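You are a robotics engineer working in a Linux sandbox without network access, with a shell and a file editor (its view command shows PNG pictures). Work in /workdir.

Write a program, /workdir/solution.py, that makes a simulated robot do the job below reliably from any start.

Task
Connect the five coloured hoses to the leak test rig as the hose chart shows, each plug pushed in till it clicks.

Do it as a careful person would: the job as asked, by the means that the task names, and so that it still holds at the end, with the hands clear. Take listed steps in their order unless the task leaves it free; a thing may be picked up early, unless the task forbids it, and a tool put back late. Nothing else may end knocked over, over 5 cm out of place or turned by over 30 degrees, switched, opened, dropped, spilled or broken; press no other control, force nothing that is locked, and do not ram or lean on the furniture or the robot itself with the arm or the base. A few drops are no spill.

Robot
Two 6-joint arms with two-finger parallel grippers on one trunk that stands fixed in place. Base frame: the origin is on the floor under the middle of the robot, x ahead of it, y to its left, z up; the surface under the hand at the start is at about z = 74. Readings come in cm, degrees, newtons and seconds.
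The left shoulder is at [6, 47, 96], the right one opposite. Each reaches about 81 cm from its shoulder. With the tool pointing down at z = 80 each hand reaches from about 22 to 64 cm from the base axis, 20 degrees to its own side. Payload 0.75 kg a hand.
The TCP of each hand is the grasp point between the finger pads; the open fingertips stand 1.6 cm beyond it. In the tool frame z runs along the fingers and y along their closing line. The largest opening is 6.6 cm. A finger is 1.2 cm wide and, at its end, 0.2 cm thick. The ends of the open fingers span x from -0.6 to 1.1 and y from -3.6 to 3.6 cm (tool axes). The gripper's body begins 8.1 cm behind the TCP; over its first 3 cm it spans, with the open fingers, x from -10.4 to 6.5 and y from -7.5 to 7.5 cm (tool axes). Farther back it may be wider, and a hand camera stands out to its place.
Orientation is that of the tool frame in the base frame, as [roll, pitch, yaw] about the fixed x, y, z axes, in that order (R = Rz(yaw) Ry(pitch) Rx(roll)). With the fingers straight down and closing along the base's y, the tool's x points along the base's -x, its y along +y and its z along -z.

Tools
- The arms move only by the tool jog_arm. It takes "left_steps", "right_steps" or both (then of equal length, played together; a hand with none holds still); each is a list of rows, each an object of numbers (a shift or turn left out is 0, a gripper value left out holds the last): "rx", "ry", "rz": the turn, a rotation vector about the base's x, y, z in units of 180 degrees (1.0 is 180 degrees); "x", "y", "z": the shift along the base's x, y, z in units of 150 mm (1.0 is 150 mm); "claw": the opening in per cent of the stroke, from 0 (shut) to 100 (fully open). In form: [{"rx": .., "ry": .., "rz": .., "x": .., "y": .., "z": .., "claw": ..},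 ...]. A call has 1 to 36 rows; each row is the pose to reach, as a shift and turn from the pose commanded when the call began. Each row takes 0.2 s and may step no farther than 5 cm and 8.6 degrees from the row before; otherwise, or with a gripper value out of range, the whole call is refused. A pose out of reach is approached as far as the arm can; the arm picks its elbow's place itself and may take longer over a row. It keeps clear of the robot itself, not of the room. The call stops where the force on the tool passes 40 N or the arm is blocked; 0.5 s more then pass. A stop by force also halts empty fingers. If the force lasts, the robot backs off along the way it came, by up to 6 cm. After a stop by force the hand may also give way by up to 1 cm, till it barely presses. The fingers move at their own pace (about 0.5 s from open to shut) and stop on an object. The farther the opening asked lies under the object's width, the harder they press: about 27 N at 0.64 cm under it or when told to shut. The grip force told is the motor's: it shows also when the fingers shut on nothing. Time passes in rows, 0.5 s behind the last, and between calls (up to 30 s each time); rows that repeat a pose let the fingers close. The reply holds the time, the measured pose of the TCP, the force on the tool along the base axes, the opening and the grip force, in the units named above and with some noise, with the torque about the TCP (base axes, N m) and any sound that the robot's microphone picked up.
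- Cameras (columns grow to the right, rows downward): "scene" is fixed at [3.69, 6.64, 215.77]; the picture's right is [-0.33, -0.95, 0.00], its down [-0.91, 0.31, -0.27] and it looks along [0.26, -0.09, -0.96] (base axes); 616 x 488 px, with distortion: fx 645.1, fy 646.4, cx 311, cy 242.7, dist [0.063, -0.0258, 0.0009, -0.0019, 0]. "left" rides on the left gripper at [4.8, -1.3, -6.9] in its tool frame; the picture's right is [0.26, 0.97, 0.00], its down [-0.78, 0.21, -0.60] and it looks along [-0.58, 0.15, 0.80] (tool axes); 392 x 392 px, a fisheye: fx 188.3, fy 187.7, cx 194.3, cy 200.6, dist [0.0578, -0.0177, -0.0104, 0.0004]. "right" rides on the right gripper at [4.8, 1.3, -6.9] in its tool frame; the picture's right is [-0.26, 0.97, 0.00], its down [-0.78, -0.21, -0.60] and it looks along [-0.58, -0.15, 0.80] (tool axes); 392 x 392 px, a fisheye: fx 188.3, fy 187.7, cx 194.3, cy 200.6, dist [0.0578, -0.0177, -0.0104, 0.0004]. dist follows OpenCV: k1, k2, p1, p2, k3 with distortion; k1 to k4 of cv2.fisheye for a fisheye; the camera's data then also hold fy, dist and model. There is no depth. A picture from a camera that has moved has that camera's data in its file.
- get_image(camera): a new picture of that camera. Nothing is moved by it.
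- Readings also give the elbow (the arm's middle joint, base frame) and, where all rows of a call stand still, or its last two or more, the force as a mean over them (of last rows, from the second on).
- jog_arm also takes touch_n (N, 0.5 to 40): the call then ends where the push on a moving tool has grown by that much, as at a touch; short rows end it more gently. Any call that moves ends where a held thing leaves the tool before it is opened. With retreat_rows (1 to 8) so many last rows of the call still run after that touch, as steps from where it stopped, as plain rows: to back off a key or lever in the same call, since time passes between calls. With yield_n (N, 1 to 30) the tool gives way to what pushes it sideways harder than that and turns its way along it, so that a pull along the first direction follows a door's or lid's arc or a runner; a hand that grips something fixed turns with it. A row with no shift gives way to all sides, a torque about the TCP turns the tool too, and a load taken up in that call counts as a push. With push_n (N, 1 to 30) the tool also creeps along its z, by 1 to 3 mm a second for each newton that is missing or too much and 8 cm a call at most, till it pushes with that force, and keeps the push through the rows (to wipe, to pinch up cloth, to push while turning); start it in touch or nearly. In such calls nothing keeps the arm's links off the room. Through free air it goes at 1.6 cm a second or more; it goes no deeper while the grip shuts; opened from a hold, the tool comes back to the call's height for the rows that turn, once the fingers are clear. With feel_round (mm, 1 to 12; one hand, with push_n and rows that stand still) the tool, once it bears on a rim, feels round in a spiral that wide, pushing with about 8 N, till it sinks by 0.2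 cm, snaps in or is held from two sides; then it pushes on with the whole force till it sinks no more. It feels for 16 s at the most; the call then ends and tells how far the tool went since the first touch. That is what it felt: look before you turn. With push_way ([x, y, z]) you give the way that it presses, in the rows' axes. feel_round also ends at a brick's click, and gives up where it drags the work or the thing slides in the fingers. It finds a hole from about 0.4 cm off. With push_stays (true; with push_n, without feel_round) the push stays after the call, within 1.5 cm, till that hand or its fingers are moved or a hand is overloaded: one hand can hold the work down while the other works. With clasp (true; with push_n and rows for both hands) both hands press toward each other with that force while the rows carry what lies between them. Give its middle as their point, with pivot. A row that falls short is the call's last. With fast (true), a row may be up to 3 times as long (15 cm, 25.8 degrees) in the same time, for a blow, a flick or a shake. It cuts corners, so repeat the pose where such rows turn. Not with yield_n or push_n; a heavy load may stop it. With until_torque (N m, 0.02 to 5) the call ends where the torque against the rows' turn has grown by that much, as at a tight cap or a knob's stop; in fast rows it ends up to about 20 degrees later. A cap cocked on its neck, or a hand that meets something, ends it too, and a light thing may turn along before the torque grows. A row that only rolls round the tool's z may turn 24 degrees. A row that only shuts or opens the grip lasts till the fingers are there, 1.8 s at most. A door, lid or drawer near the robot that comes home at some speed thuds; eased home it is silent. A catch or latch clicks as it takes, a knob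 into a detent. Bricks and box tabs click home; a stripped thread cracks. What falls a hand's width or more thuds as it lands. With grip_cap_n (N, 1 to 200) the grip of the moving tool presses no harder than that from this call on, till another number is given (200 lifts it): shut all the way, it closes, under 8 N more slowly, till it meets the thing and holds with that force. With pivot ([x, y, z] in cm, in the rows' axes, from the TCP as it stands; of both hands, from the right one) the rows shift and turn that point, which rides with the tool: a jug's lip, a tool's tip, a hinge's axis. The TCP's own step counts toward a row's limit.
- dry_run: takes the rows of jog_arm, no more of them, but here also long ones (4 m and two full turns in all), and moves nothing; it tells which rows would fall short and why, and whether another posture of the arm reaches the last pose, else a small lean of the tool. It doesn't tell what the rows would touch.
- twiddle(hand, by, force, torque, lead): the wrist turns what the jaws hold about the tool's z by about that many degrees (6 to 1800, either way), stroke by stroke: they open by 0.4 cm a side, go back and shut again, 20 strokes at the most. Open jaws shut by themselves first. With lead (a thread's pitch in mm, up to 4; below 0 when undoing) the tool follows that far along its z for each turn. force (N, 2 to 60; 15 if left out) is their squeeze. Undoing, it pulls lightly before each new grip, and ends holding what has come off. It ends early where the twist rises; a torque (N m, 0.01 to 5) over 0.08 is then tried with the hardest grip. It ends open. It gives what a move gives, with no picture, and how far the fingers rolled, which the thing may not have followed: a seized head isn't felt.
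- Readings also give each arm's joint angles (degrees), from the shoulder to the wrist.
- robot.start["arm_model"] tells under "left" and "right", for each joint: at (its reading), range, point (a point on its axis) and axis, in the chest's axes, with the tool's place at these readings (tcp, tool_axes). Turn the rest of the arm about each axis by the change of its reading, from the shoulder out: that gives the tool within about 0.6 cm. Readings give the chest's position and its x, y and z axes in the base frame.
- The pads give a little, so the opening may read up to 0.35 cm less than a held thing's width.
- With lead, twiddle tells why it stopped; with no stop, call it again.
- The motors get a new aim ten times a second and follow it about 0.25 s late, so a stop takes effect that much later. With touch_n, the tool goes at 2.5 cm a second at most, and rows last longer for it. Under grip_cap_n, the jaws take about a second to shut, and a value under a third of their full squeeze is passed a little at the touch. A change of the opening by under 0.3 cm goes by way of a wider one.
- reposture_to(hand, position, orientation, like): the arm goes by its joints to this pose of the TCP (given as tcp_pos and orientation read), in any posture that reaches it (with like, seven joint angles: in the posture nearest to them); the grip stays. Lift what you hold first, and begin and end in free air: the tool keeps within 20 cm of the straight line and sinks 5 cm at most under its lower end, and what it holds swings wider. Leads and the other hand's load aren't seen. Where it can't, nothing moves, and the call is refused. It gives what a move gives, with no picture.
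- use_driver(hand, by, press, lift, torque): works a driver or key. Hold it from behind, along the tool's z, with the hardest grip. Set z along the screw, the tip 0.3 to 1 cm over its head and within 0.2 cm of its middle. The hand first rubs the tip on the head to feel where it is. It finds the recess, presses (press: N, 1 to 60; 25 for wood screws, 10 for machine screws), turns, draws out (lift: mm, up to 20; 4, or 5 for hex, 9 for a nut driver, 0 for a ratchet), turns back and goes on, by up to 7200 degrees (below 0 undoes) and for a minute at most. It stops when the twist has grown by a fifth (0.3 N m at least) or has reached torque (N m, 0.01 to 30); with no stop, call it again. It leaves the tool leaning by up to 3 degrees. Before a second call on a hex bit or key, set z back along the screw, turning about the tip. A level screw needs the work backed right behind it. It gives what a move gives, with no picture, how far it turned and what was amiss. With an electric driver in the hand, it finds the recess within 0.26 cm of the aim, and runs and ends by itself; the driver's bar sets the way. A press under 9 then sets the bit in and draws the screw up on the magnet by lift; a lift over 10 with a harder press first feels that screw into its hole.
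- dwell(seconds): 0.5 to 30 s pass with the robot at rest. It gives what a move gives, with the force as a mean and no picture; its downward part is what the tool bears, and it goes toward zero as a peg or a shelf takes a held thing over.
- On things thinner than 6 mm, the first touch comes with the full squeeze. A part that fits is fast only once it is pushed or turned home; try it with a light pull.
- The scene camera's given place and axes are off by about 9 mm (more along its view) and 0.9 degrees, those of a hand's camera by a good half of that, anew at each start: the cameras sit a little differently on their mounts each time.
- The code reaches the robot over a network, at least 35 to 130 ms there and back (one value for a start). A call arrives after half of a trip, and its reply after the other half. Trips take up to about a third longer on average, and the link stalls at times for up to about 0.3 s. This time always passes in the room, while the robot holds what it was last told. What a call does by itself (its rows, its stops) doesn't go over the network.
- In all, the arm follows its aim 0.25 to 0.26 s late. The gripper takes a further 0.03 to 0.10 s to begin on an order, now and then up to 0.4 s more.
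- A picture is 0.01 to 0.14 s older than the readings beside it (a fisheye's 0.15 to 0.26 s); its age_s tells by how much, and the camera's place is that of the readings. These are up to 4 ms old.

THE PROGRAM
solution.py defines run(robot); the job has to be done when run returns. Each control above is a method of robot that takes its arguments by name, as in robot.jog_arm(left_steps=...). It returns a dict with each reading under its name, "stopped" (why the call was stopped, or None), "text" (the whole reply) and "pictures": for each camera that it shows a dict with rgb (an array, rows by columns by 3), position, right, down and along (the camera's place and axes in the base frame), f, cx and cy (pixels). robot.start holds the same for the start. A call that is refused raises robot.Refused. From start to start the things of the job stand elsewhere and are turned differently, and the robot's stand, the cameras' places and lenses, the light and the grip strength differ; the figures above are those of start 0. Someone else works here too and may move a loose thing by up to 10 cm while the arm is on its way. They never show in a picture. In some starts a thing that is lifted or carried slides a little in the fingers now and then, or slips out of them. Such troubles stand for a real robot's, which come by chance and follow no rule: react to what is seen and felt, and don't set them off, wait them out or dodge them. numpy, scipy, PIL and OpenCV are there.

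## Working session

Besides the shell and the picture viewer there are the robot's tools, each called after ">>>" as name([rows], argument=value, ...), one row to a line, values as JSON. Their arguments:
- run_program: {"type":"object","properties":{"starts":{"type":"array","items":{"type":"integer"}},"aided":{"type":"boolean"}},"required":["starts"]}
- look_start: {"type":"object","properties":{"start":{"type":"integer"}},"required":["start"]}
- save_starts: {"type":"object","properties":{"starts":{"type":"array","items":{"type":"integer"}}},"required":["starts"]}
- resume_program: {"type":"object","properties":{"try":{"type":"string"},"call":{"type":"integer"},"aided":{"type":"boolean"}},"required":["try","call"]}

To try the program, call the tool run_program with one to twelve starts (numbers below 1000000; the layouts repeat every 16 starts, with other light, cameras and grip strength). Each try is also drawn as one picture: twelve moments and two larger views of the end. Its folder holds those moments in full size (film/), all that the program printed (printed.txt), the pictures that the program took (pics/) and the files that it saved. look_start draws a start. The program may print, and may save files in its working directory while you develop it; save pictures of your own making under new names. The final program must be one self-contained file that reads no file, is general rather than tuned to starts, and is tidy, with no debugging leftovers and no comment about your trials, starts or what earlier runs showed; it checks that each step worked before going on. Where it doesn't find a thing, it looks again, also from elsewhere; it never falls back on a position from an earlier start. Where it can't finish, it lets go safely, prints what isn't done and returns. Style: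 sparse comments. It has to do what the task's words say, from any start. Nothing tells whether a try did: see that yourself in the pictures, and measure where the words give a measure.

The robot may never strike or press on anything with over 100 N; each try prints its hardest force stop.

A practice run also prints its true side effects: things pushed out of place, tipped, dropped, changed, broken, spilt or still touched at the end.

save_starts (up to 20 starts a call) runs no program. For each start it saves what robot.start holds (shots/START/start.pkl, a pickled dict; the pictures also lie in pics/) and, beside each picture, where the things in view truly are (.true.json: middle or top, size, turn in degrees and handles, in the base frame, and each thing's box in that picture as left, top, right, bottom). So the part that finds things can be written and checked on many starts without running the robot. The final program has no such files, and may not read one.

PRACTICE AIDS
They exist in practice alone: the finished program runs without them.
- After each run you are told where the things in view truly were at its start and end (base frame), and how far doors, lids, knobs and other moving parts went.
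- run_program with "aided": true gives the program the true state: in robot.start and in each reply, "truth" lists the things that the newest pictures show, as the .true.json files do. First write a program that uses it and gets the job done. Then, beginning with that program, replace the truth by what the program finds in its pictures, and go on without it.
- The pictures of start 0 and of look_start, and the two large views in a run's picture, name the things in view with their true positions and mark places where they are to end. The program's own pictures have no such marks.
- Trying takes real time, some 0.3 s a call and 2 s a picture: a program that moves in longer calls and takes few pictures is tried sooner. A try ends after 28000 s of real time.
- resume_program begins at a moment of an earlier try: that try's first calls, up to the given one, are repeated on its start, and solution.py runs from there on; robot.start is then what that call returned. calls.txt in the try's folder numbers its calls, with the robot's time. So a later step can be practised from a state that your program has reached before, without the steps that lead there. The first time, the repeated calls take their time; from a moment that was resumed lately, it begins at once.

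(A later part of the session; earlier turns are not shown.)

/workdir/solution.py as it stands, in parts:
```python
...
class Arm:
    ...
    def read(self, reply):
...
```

>>> run_program(starts=[172,173,174,175,162,164,167,161,166,165,171,160], aided=true)

```text
start 172: the program ran to its end; ended at 591 s after 455 calls; force stops 0; side effects: none; picture: runs/021_start172/film.png
truly, at the start (base frame, cm): black hose middle [32.7, 3.8, 74.4]; black hose plug middle [40.6, 14.1, 74.8], turned -51.0 degrees; black hose plug middle [43.8, 9.8, 74.8], turned -50.0 degrees; blue hose middle [38.9, 23.8, 74.3]; blue hose plug middle [50.7, 28.7, 74.8], turned -80.0 degrees; blue hose plug middle [51.7, 23.4, 74.8], turned -80.0 degrees; yellow hose middle [33.9, -8.8, 74.3]; yellow hose plug middle [46.7, -7.6, 74.8], turned -97.0 degrees; yellow hose plug middle [46.0, -13.0, 74.8], turned -97.0 degrees; red hose middle [35.7, -29.5, 74.3]; red hose plug middle [46.6, -22.9, 74.8], turned -71.0 degrees; red hose plug middle [48.4, -28.0, 74.8], turned -71.0 degrees; green hose middle [38.7, 8.9, 74.3]; green hose plug middle [51.0, 12.5, 74.8], turned -86.0 degrees; green hose plug middle [51.4, 7.1, 74.8], turned -86.0 degrees
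truly, at the end (base frame, cm): black hose middle [43.4, 22.8, 76.7]; black hose plug middle [54.7, 33.5, 79.0], turned -89.0 degrees; black hose plug middle [54.7, 14.5, 79.0], turned -90.0 degrees; blue hose middle [43.9, 19.7, 76.1]; blue hose plug middle [54.7, 24.0, 79.0], turned -90.0 degrees; blue hose plug middle [54.7, 9.0, 78.9], turned -90.0 degrees; yellow hose middle [42.5, -0.6, 76.6]; yellow hose plug middle [54.7, 3.5, 79.0], turned -91.0 degrees; yellow hose plug middle [54.7, -4.5, 79.0], turned -89.0 degrees; red hose middle [43.4, -19.5, 76.7]; red hose plug middle [54.7, -10.0, 79.0], turned -89.0 degrees; red hose plug middle [54.6, -24.5, 79.0], turned -89.0 degrees; green hose middle [43.2, -23.7, 76.6]; green hose plug middle [54.7, -15.5, 79.0], turned -89.0 degrees; green hose plug middle [54.7, -33.7, 79.0], turned -90.0 degrees; hose chart middle [79.1, 6.3, 87.5], turned -86.0 degrees
All five hoses are connected.
real 996 cpu 112

start 173: the program ran to its end; ended at 610 s after 459 calls; force stops 0; side effects: none; picture: runs/021_start173/film.png
truly, at the start (base frame, cm): black hose middle [37.4, 17.0, 74.4]; black hose plug middle [49.0, 11.5, 74.8], turned -127.0 degrees; black hose plug middle [45.6, 7.3, 74.8], turned -129.0 degrees; blue hose middle [39.4, 23.6, 74.4]; blue hose plug middle [52.3, 25.5, 74.8], turned -94.0 degrees; blue hose plug middle [51.5, 20.1, 74.8], turned -94.0 degrees; yellow hose middle [26.9, -18.2, 74.5]; yellow hose plug middle [38.6, -13.6, 74.8], turned -85.0 degrees; yellow hose plug middle [39.8, -19.0, 74.9], turned -85.0 degrees; red hose middle [36.2, -24.7, 74.4]; red hose plug middle [48.5, -28.4, 74.8], turned -122.0 degrees; red hose plug middle [45.8, -33.1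, 74.8], turned -118.0 degrees; green hose middle [33.5, -16.8, 74.4]; green hose plug middle [42.4, -7.6, 74.8], turned -56.0 degrees; green hose plug middle [45.3, -12.1, 74.8], turned -57.0 degrees
truly, at the end (base frame, cm): black hose middle [43.3, 19.4, 77.2]; black hose plug middle [54.6, 28.5, 79.0], turned -116.0 degrees; black hose plug middle [54.7, 9.5, 79.0], turned -89.0 degrees; blue hose middle [42.8, 11.6, 76.6]; blue hose plug middle [54.7, 19.0, 79.0], turned -90.0 degrees; blue hose plug middle [54.7, 4.0, 79.0], turned -90.0 degrees; yellow hose middle [42.5, -5.2, 76.6]; yellow hose plug middle [54.7, -1.5, 79.0], turned -90.0 degrees; yellow hose plug middle [54.7, -9.5, 79.0], turned -90.0 degrees; red hose middle [42.8, -22.4, 76.6]; red hose plug middle [54.7, -15.0, 79.0], turned -90.0 degrees; red hose plug middle [54.7, -29.5, 79.0], turned -90.0 degrees; green hose middle [43.2, -29.3, 76.5]; green hose plug middle [54.7, -20.5, 79.0], turned -90.0 degrees; green hose plug middle [54.6, -38.7, 79.0], turned -90.0 degrees; hose chart middle [80.6, -8.0, 87.5], turned -90.0 degrees
All five hoses are connected.
real 991 cpu 114

start 174: the program ran to its end; ended at 605 s after 453 calls; force stops 0; side effects: none; picture: runs/021_start174/film.png
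truly, at the start (base frame, cm): black hose middle [28.1, 5.3, 74.4]; black hose plug middle [40.7, 6.3, 74.8], turned -98.0 degrees; black hose plug middle [40.2, 0.9, 74.8], turned -97.0 degrees; blue hose middle [32.3, 29.3, 74.3]; blue hose plug middle [44.7, 32.6, 74.8], turned -87.0 degrees; blue hose plug middle [44.9, 27.2, 74.8], turned -87.0 degrees; yellow hose middle [30.7, -7.0, 74.3]; yellow hose plug middle [43.5, -6.5, 74.8], turned -100.0 degrees; yellow hose plug middle [42.6, -11.8, 74.8], turned -100.0 degrees; red hose middle [31.7, -35.6, 74.3]; red hose plug middle [42.8, -29.3, 74.8], turned -72.0 degrees; red hose plug middle [44.4, -34.4, 74.8], turned -72.0 degrees; green hose middle [39.7, 1.6, 74.3]; green hose plug middle [52.2, 4.1, 74.8], turned -91.0 degrees; green hose plug middle [52.1, -1.3, 74.8], turned -91.0 degrees
truly, at the end (base frame, cm): black hose middle [43.2, 24.1, 76.7]; black hose plug middle [54.6, 33.5, 79.0], turned -90.0 degrees; black hose plug middle [54.7, 14.5, 79.0], turned -91.0 degrees; blue hose middle [42.9, 16.5, 76.5]; blue hose plug middle [54.7, 24.0, 79.0], turned -90.0 degrees; blue hose plug middle [54.7, 9.0, 79.0], turned -90.0 degrees; yellow hose middle [42.5, -0.6, 76.4]; yellow hose plug middle [54.7, 3.5, 79.0], turned -90.0 degrees; yellow hose plug middle [54.7, -4.5, 78.9], turned -89.0 degrees; red hose middle [42.8, -17.4, 76.5]; red hose plug middle [54.7, -10.0, 79.0], turned -90.0 degrees; red hose plug middle [54.7, -24.5, 79.0], turned -90.0 degrees; green hose middle [43.4, -24.5, 76.3]; green hose plug middle [54.7, -15.5, 79.0], turned -90.0 degrees; green hose plug middle [54.7, -33.7, 79.0], turned -90.0 degrees; hose chart middle [78.5, 5.3, 87.5], turned -90.0 degrees
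All five hoses are connected.
real 979 cpu 109

start 175: the program ran to its end; ended at 528 s after 390 calls; force stops 0; side effects: none; picture: runs/021_start175/film.png
truly, at the start (base frame, cm): black hose middle [34.2, 15.1, 74.3]; black hose plug middle [47.0, 16.2, 74.8], turned -97.0 degrees; black hose plug middle [46.3, 10.8, 74.8], turned -97.0 degrees; blue hose middle [36.0, 28.9, 74.3]; blue hose plug middle [48.7, 27.2, 74.8], turned -110.0 degrees; blue hose plug middle [46.9, 22.1, 74.8], turned -110.0 degrees; yellow hose middle [32.6, -16.0, 74.3]; yellow hose plug middle [44.7, -20.0, 74.8], turned -121.0 degrees; yellow hose plug middle [42.0, -24.6, 74.8], turned -121.0 degrees; red hose middle [38.8, -32.4, 74.3]; red hose plug middle [50.7, -27.7, 74.8], turned -80.0 degrees; red hose plug middle [51.6, -33.0, 74.8], turned -80.0 degrees; green hose middle [38.4, -0.4, 74.3]; green hose plug middle [50.6, 3.4, 74.8], turned -85.0 degrees; green hose plug middle [51.1, -2.0, 74.8], turned -85.0 degrees
truly, at the end (base frame, cm): black hose middle [43.4, 18.2, 76.5]; black hose plug middle [54.7, 28.5, 79.0], turned -89.0 degrees; black hose plug middle [54.7, 9.5, 79.0], turned -90.0 degrees; blue hose middle [43.8, 14.8, 76.9]; blue hose plug middle [54.7, 19.0, 79.0], turned -90.0 degrees; blue hose plug middle [54.7, 4.0, 79.0], turned -91.0 degrees; yellow hose middle [42.9, -4.2, 76.1]; yellow hose plug middle [54.7, -1.5, 79.0], turned -90.0 degrees; yellow hose plug middle [54.6, -9.5, 79.0], turned -89.0 degrees; red hose middle [42.8, -22.3, 76.5]; red hose plug middle [54.7, -15.0, 79.0], turned -89.0 degrees; red hose plug middle [54.7, -29.5, 79.0], turned -90.0 degrees; green hose middle [43.1, -29.8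, 76.7]; green hose plug middle [54.7, -20.5, 79.0], turned -89.0 degrees; green hose plug middle [54.7, -38.7, 79.0], turned -90.0 degrees; hose chart middle [80.8, 2.3, 87.5], turned -90.0 degrees
All five hoses are connected.
real 880 cpu 102

start 162: the program ran to its end; ended at 825 s after 650 calls; force stops 0; side effects: none; picture: runs/021_start162/film.png
truly, at the start (base frame, cm): black hose middle [37.4, 13.4, 74.5]; black hose plug middle [47.8, 19.1, 74.8], turned -83.0 degrees; black hose plug middle [51.3, 13.0, 74.8], turned -84.0 degrees; blue hose middle [28.0, 23.9, 74.3]; blue hose plug middle [37.4, 32.6, 74.8], turned -60.0 degrees; blue hose plug middle [40.1, 27.9, 74.8], turned -60.0 degrees; yellow hose middle [37.9, -14.6, 74.3]; yellow hose plug middle [48.5, -7.3, 74.8], turned -68.0 degrees; yellow hose plug middle [50.5, -12.3, 74.8], turned -68.0 degrees; red hose middle [31.5, -24.5, 74.3]; red hose plug middle [44.2, -22.5, 74.8], turned -93.0 degrees; red hose plug middle [43.9, -27.9, 74.8], turned -93.0 degrees; green hose middle [39.6, 9.7, 74.3]; green hose plug middle [50.9, 3.8, 74.8], turned -128.0 degrees; green hose plug middle [47.5, -0.4, 74.8], turned -130.0 degrees
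truly, at the end (base frame, cm): black hose middle [43.5, 27.6, 76.7]; black hose plug middle [54.7, 38.5, 79.0], turned -90.0 degrees; black hose plug middle [54.6, 19.5, 79.0], turned -90.0 degrees; blue hose middle [44.4, 24.8, 76.1]; blue hose plug middle [54.7, 29.0, 79.0], turned -90.0 degrees; blue hose plug middle [54.7, 14.0, 79.0], turned -89.0 degrees; yellow hose middle [42.5, 4.5, 76.6]; yellow hose plug middle [54.7, 8.5, 79.0], turned -90.0 degrees; yellow hose plug middle [54.6, 0.5, 79.0], turned -90.0 degrees; red hose middle [42.8, -12.3, 76.5]; red hose plug middle [54.7, -5.0, 79.0], turned -90.0 degrees; red hose plug middle [54.7, -19.5, 79.0], turned -90.0 degrees; green hose middle [43.2, -19.7, 76.6]; green hose plug middle [54.7, -10.5, 79.0], turned -90.0 degrees; green hose plug middle [54.7, -28.7, 79.0], turned -90.0 degrees; hose chart middle [77.9, 6.4, 87.5], turned -91.0 degrees
the right arm stopped: stopped in row 7 (right hand): the held thing left the tool; the commanded pose is now the measured one
All five hoses are connected.
real 1366 cpu 162

start 164: the program ran to its end; ended at 600 s after 457 calls; force stops 0; side effects: none; picture: runs/021_start164/film.png
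truly, at the start (base frame, cm): black hose middle [31.4, 20.4, 74.3]; black hose plug middle [43.3, 15.8, 74.8], turned -123.0 degrees; black hose plug middle [40.4, 11.3, 74.8], turned -123.0 degrees; blue hose middle [38.5, 37.2, 74.3]; blue hose plug middle [51.0, 40.0, 74.8], turned -90.0 degrees; blue hose plug middle [51.0, 34.6, 74.8], turned -90.0 degrees; yellow hose middle [39.2, -16.7, 74.3]; yellow hose plug middle [51.3, -12.5, 74.8], turned -83.0 degrees; yellow hose plug middle [51.9, -17.9, 74.8], turned -83.0 degrees; red hose middle [28.8, -29.8, 74.3]; red hose plug middle [38.6, -21.6, 74.8], turned -62.0 degrees; red hose plug middle [41.1, -26.4, 74.8], turned -62.0 degrees; green hose middle [35.0, 2.2, 74.3]; green hose plug middle [47.8, 3.1, 74.8], turned -98.0 degrees; green hose plug middle [47.0, -2.3, 74.8], turned -98.0 degrees
truly, at the end (base frame, cm): black hose middle [43.5, 28.5, 76.3]; black hose plug middle [54.7, 38.5, 79.0], turned -90.0 degrees; black hose plug middle [54.6, 19.5, 79.0], turned -90.0 degrees; blue hose middle [43.9, 23.9, 76.6]; blue hose plug middle [54.7, 29.0, 79.0], turned -90.0 degrees; blue hose plug middle [54.7, 14.0, 79.0], turned -91.0 degrees; yellow hose middle [42.4, 4.3, 76.7]; yellow hose plug middle [54.6, 8.5, 79.0], turned -91.0 degrees; yellow hose plug middle [54.6, 0.5, 79.0], turned -89.0 degrees; red hose middle [43.3, -14.4, 76.7]; red hose plug middle [54.6, -5.0, 79.0], turned -89.0 degrees; red hose plug middle [54.7, -19.5, 79.0], turned -90.0 degrees; green hose middle [43.2, -18.6, 76.6]; green hose plug middle [54.7, -10.5, 79.0], turned -90.0 degrees; green hose plug middle [54.6, -28.7, 79.0], turned -90.0 degrees; hose chart middle [78.7, 4.6, 87.5], turned -92.0 degrees
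All five hoses are connected.
real 969 cpu 106

start 167: the program ran to its end; ended at 699 s after 547 calls; force stops 0; side effects: none; picture: runs/021_start167/film.png
truly, at the start (base frame, cm): black hose middle [32.6, 9.3, 74.4]; black hose plug middle [45.1, 12.1, 74.8], turned -90.0 degrees; black hose plug middle [45.0, 6.6, 74.8], turned -90.0 degrees; blue hose middle [38.5, 14.6, 74.3]; blue hose plug middle [47.8, 23.3, 74.8], turned -59.0 degrees; blue hose plug middle [50.6, 18.7, 74.8], turned -59.0 degrees; yellow hose middle [30.1, -8.8, 74.4]; yellow hose plug middle [43.3, -9.8, 74.8], turned -100.0 degrees; yellow hose plug middle [41.3, -13.5, 74.8], turned -98.0 degrees; red hose middle [36.7, -29.7, 74.3]; red hose plug middle [48.7, -25.4, 74.8], turned -82.0 degrees; red hose plug middle [49.4, -30.8, 74.8], turned -82.0 degrees; green hose middle [38.6, -3.5, 74.3]; green hose plug middle [50.7, 0.8, 74.8], turned -82.0 degrees; green hose plug middle [51.2, -4.6, 74.8], turned -82.0 degrees
truly, at the end (base frame, cm): black hose middle [43.2, 23.9, 76.6]; black hose plug middle [54.6, 33.5, 79.0], turned -90.0 degrees; black hose plug middle [54.7, 14.5, 79.0], turned -90.0 degrees; blue hose middle [42.9, 16.6, 76.5]; blue hose plug middle [54.7, 24.0, 79.0], turned -90.0 degrees; blue hose plug middle [54.7, 9.0, 79.0], turned -90.0 degrees; yellow hose middle [43.9, -3.9, 76.0]; yellow hose plug middle [54.7, 3.5, 79.0], turned -90.0 degrees; yellow hose plug middle [54.6, -4.5, 78.9], turned -89.0 degrees; red hose middle [42.8, -17.4, 76.5]; red hose plug middle [54.7, -10.0, 79.0], turned -89.0 degrees; red hose plug middle [54.7, -24.5, 79.0], turned -90.0 degrees; green hose middle [43.2, -23.9, 76.6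]; green hose plug middle [54.7, -15.5, 79.0], turned -90.0 degrees; green hose plug middle [54.7, -33.7, 79.0], turned -90.0 degrees; hose chart middle [80.0, 5.1, 87.5], turned -91.0 degrees
All five hoses are connected.
real 1140 cpu 126

start 161: the program ran to its end; ended at 505 s after 397 calls; force stops 0; side effects: none; picture: runs/021_start161/film.png
truly, at the start (base frame, cm): black hose middle [34.4, -0.3, 74.4]; black hose plug middle [44.2, 8.1, 74.8], turned -60.0 degrees; black hose plug middle [46.6, 3.4, 74.8], turned -65.0 degrees; blue hose middle [35.4, 26.6, 74.3]; blue hose plug middle [47.7, 22.8, 74.8], turned -119.0 degrees; blue hose plug middle [45.0, 18.1, 74.8], turned -119.0 degrees; yellow hose middle [33.5, -24.7, 74.3]; yellow hose plug middle [45.8, -21.1, 74.8], turned -86.0 degrees; yellow hose plug middle [46.2, -26.5, 74.8], turned -86.0 degrees; red hose middle [29.8, -37.8, 74.3]; red hose plug middle [42.6, -38.2, 74.8], turned -104.0 degrees; red hose plug middle [41.3, -43.4, 74.8], turned -104.0 degrees; green hose middle [39.4, 0.8, 74.4]; green hose plug middle [51.5, -3.5, 74.8], turned -122.0 degrees; green hose plug middle [48.6, -8.1, 74.8], turned -119.0 degrees
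truly, at the end (base frame, cm): black hose middle [43.5, 12.2, 76.6]; black hose plug middle [54.7, 23.5, 79.0], turned -89.0 degrees; black hose plug middle [54.7, 4.5, 79.0], turned -89.0 degrees; blue hose middle [43.3, 8.3, 76.3]; blue hose plug middle [54.7, 14.0, 79.0], turned -90.0 degrees; blue hose plug middle [54.7, -1.0, 79.0], turned -91.0 degrees; yellow hose middle [42.7, -9.9, 76.2]; yellow hose plug middle [54.7, -6.5, 79.0], turned -90.0 degrees; yellow hose plug middle [54.7, -14.5, 79.0], turned -90.0 degrees; red hose middle [42.8, -27.4, 76.5]; red hose plug middle [54.7, -20.0, 79.0], turned -90.0 degrees; red hose plug middle [54.7, -34.5, 79.0], turned -90.0 degrees; green hose middle [43.1, -34.5, 76.7]; green hose plug middle [54.7, -25.5, 79.0], turned -90.0 degrees; hose chart middle [79.3, -7.1, 87.5], turned -93.0 degrees
All five hoses are connected.
real 833 cpu 91

start 166: the program ran to its end; ended at 559 s after 422 calls; force stops 0; side effects: none; picture: runs/021_start166/film.png
truly, at the start (base frame, cm): black hose middle [28.6, 2.1, 74.3]; black hose plug middle [37.9, 10.9, 74.8], turned -63.0 degrees; black hose plug middle [40.3, 6.7, 74.8], turned -57.0 degrees; blue hose middle [31.4, 22.5, 74.3]; blue hose plug middle [42.2, 29.5, 74.8], turned -69.0 degrees; blue hose plug middle [44.1, 24.5, 74.8], turned -69.0 degrees; yellow hose middle [33.3, -18.3, 74.4]; yellow hose plug middle [45.4, -14.4, 74.8], turned -91.0 degrees; yellow hose plug middle [46.1, -19.8, 74.8], turned -84.0 degrees; red hose middle [30.8, -21.2, 74.6]; red hose plug middle [42.7, -25.5, 74.8], turned -118.0 degrees; red hose plug middle [40.3, -29.9, 74.8], turned -121.0 degrees; green hose middle [37.5, 4.9, 74.4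]; green hose plug middle [49.1, 10.2, 74.8], turned -77.0 degrees; green hose plug middle [50.2, 5.0, 74.8], turned -77.0 degrees
truly, at the end (base frame, cm): black hose middle [43.7, 21.9, 76.5]; black hose plug middle [54.7, 33.5, 79.0], turned -89.0 degrees; black hose plug middle [54.7, 14.5, 79.0], turned -89.0 degrees; blue hose middle [43.0, 17.8, 76.5]; blue hose plug middle [54.7, 24.0, 79.0], turned -90.0 degrees; blue hose plug middle [54.7, 9.0, 79.0], turned -90.0 degrees; yellow hose middle [44.3, -5.4, 76.4]; yellow hose plug middle [54.7, 3.5, 79.0], turned -89.0 degrees; yellow hose plug middle [54.7, -4.5, 79.0], turned -90.0 degrees; red hose middle [44.0, -13.4, 77.0]; red hose plug middle [54.7, -10.0, 79.0], turned -90.0 degrees; red hose plug middle [54.7, -24.5, 79.0], turned -90.0 degrees; green hose middle [43.1, -24.6, 76.5]; green hose plug middle [54.7, -15.5, 79.0], turned -89.0 degrees; green hose plug middle [54.7, -33.7, 79.0], turned -89.0 degrees; hose chart middle [80.0, 5.4, 87.5], turned -89.0 degrees
All five hoses are connected.
real 930 cpu 101

start 165: the program ran to its end; ended at 516 s after 402 calls; force stops 0; side effects: none; picture: runs/021_start165/film.png
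truly, at the start (base frame, cm): black hose middle [37.3, 22.6, 74.3]; black hose plug middle [49.8, 20.0, 74.8], turned -114.0 degrees; black hose plug middle [47.6, 15.1, 74.8], turned -114.0 degrees; blue hose middle [27.6, 25.7, 74.4]; blue hose plug middle [39.8, 28.8, 74.8], turned -91.0 degrees; blue hose plug middle [40.5, 22.9, 74.8], turned -88.0 degrees; yellow hose middle [28.4, -15.1, 74.3]; yellow hose plug middle [40.0, -9.8, 74.8], turned -78.0 degrees; yellow hose plug middle [41.2, -15.1, 74.8], turned -78.0 degrees; red hose middle [34.4, -30.7, 74.3]; red hose plug middle [46.6, -27.1, 74.8], turned -86.0 degrees; red hose plug middle [47.0, -32.5, 74.8], turned -86.0 degrees; green hose middle [34.6, 7.8, 74.3]; green hose plug middle [47.4, 8.2, 74.8], turned -100.0 degrees; green hose plug middle [46.4, 2.9, 74.8], turned -100.0 degrees
truly, at the end (base frame, cm): black hose middle [43.4, 23.1, 76.6]; black hose plug middle [54.6, 33.4, 79.0], turned -89.0 degrees; black hose plug middle [54.7, 14.5, 79.0], turned -90.0 degrees; blue hose middle [43.7, 19.7, 76.7]; blue hose plug middle [54.6, 24.0, 79.0], turned -90.0 degrees; blue hose plug middle [54.7, 9.0, 79.0], turned -90.0 degrees; yellow hose middle [42.5, -0.2, 76.6]; yellow hose plug middle [54.7, 3.5, 79.0], turned -90.0 degrees; yellow hose plug middle [54.7, -4.5, 79.0], turned -89.0 degrees; red hose middle [42.8, -17.4, 76.4]; red hose plug middle [54.7, -10.0, 79.0], turned -89.0 degrees; red hose plug middle [54.7, -24.5, 79.0], turned -89.0 degrees; green hose middle [43.1, -24.5, 76.7]; green hose plug middle [54.7, -15.5, 79.0], turned -89.0 degrees; green hose plug middle [54.6, -33.7, 79.0], turned -90.0 degrees; hose chart middle [78.7, -6.2, 87.5], turned -89.0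 degrees
All five hoses are connected.
real 898 cpu 95

start 171: the program ran to its end; ended at 524 s after 405 calls; force stops 0; side effects: none; picture: runs/021_start171/film.png
truly, at the start (base frame, cm): black hose middle [38.1, 8.2, 74.3]; black hose plug middle [51.7, 8.5, 74.8], turned -93.0 degrees; black hose plug middle [49.0, 3.9, 74.8], turned -97.0 degrees; blue hose middle [38.5, 15.9, 74.3]; blue hose plug middle [50.9, 19.3, 74.8], turned -87.0 degrees; blue hose plug middle [51.2, 13.9, 74.8], turned -87.0 degrees; yellow hose middle [34.9, -20.8, 74.3]; yellow hose plug middle [46.8, -16.1, 74.8], turned -81.0 degrees; yellow hose plug middle [47.6, -21.4, 74.8], turned -81.0 degrees; red hose middle [38.2, -35.8, 74.3]; red hose plug middle [51.0, -34.5, 74.8], turned -96.0 degrees; red hose plug middle [50.4, -39.9, 74.8], turned -96.0 degrees; green hose middle [37.6, -1.2, 74.3]; green hose plug middle [50.3, -2.1, 74.8], turned -103.0 degrees; green hose plug middle [48.9, -7.3, 74.8], turned -107.0 degrees
truly, at the end (base frame, cm): black hose middle [43.4, 18.3, 76.6]; black hose plug middle [54.7, 28.5, 79.0], turned -90.0 degrees; black hose plug middle [54.7, 9.5, 79.0], turned -90.0 degrees; blue hose middle [44.4, 15.3, 76.2]; blue hose plug middle [54.7, 19.0, 79.0], turned -90.0 degrees; blue hose plug middle [54.7, 4.0, 78.9], turned -90.0 degrees; yellow hose middle [42.5, -5.3, 76.5]; yellow hose plug middle [54.7, -1.5, 79.0], turned -89.0 degrees; yellow hose plug middle [54.6, -9.5, 79.0], turned -89.0 degrees; red hose middle [42.9, -22.3, 76.5]; red hose plug middle [54.7, -15.0, 79.0], turned -90.0 degrees; red hose plug middle [54.7, -29.5, 79.0], turned -89.0 degrees; green hose middle [43.1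, -29.8, 76.6]; green hose plug middle [54.7, -20.5, 79.0], turned -90.0 degrees; green hose plug middle [54.6, -38.7, 79.0], turned -90.0 degrees; hose chart middle [79.2, -2.9, 87.5], turned -93.0 degrees
All five hoses are connected.
real 874 cpu 94

start 160: the program ran to its end; ended at 588 s after 453 calls; force stops 0; side effects: none; picture: runs/021_start160/film.png
truly, at the start (base frame, cm): black hose middle [28.4, 10.9, 74.4]; black hose plug middle [40.6, 7.2, 74.8], turned -120.0 degrees; black hose plug middle [37.8, 2.0, 74.8], turned -122.0 degrees; blue hose middle [34.2, 23.3, 74.3]; blue hose plug middle [44.6, 30.7, 74.8], turned -67.0 degrees; blue hose plug middle [46.8, 25.8, 74.8], turned -67.0 degrees; yellow hose middle [35.9, -15.9, 74.3]; yellow hose plug middle [48.7, -15.8, 74.8], turned -102.0 degrees; yellow hose plug middle [47.5, -21.1, 74.8], turned -102.0 degrees; red hose middle [38.3, -37.7, 74.3]; red hose plug middle [50.7, -34.5, 74.8], turned -88.0 degrees; red hose plug middle [50.9, -39.9, 74.8], turned -88.0 degrees; green hose middle [35.1, 3.6, 74.3]; green hose plug middle [47.9, 3.6, 74.8], turned -103.0 degrees; green hose plug middle [46.7, -1.6, 74.8], turned -104.0 degrees
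truly, at the end (base frame, cm): black hose middle [43.3, 18.2, 76.5]; black hose plug middle [54.6, 28.5, 79.0], turned -90.0 degrees; black hose plug middle [54.7, 9.5, 79.0], turned -90.0 degrees; blue hose middle [43.6, 14.8, 76.7]; blue hose plug middle [54.7, 19.0, 79.0], turned -91.0 degrees; blue hose plug middle [54.6, 4.1, 79.0], turned -92.0 degrees; yellow hose middle [42.5, -5.8, 76.6]; yellow hose plug middle [54.6, -1.5, 79.0], turned -89.0 degrees; yellow hose plug middle [54.7, -9.5, 79.0], turned -89.0 degrees; red hose middle [42.8, -22.3, 76.6]; red hose plug middle [54.7, -15.0, 79.0], turned -89.0 degrees; red hose plug middle [54.7, -29.5, 79.0], turned -90.0 degrees; green hose middle [43.1, -29.6, 76.5]; green hose plug middle [54.6, -20.5, 79.0], turned -90.0 degrees; green hose plug middle [54.7, -38.7, 79.0], turned -90.0 degrees; hose chart middle [79.1, -0.4, 87.5], turned -88.0 degrees
the right arm stopped: stopped in row 1 (right hand): the held thing left the tool; the commanded pose is now the measured one
All five hoses are connected.
real 950 cpu 101
```

```bash
cd /workdir && cat build.sh && ./build.sh && wc solution.py && grep -n "truth\|trace\|open(" solution.py | head; python -c "import ast;ast.parse(open('solution.py').read())"; tail -60 solution.py
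```

```text
#!/bin/bash
cd /workdir
cat src/*.py > sol.py
cp sol.py solution.py
for f in "$@"; do cat $f >> solution.py; done
 1443  9461 74244 solution.py
            self.put_down(hand, colour, port, mates)

    def recover(self):
        """Lays down whatever a hand still holds and lifts the hands clear."""
        for hand in self.hands:
            p, R = hand.pose()
            if hand.held and hand.arm.opening > 0.3:
                back = p - beyond(p[0], -11) * X
                hand.held = None
                hand.move((back, R), pace=1.5)
                hand.move((np.r_[back[:2], 2.5], R), pace=1.5, wrench=np.zeros(6))
            if p[2] < 11:
                hand.let_go()

    def step(self):
        self.recover()
        pops, self.pops = self.pops, sum(hand.arm.pops for hand in self.hands)
        if self.pops > pops:
            self.latched.clear()
            self.checked.clear()
        if self.pops > pops or len(self.filled) == len(PORTS):
            for port in sorted(self.filled - self.checked):
                self.check(port)
            return
        plugs, count = self.overview(), len(self.filled)
        for colour in COLOURS:
            sure = [plug.p[1] for plug in self.credible(plugs, colour) if plug.quality > 0.5]
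            if sure:
                self.sighted[colour] = np.array(sure)
        colour = self.colour = self.choose()
        try:
            own = self.credible(plugs, colour)
            if not own or (len(self.open_ports(colour)) == 2 and sum(plug.quality > 0.5 for plug in own) < 2):
                own = self.search(colour, own)
            if own:
                self.connect(own)
        finally:
            self.setbacks[colour] = 0 if len(self.filled) > count else self.setbacks[colour] + 1

    def attempt(self, action, times=1):
        for _ in range(times):
            try:
                action()
                return True
            except (Failed, self.robot.Refused) as trouble:
                print(trouble)
        return False


def run(robot):
    job = Job(robot)
    if job.attempt(job.find_rig, 2) and job.attempt(job.read_chart, 2):
        for _ in range(MOST_ROUNDS):
            job.attempt(job.step)
            if len(job.checked) == len(PORTS):
                break
        for action in [job.recover] + [hand.park for hand in job.hands]:
            job.attempt(action, 2)
    missing = [PORTS[port][0] for port in range(len(PORTS)) if port not in job.filled]
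    print("Not connected: " + ", ".join(missing) if missing else "All five hoses are connected.")
```

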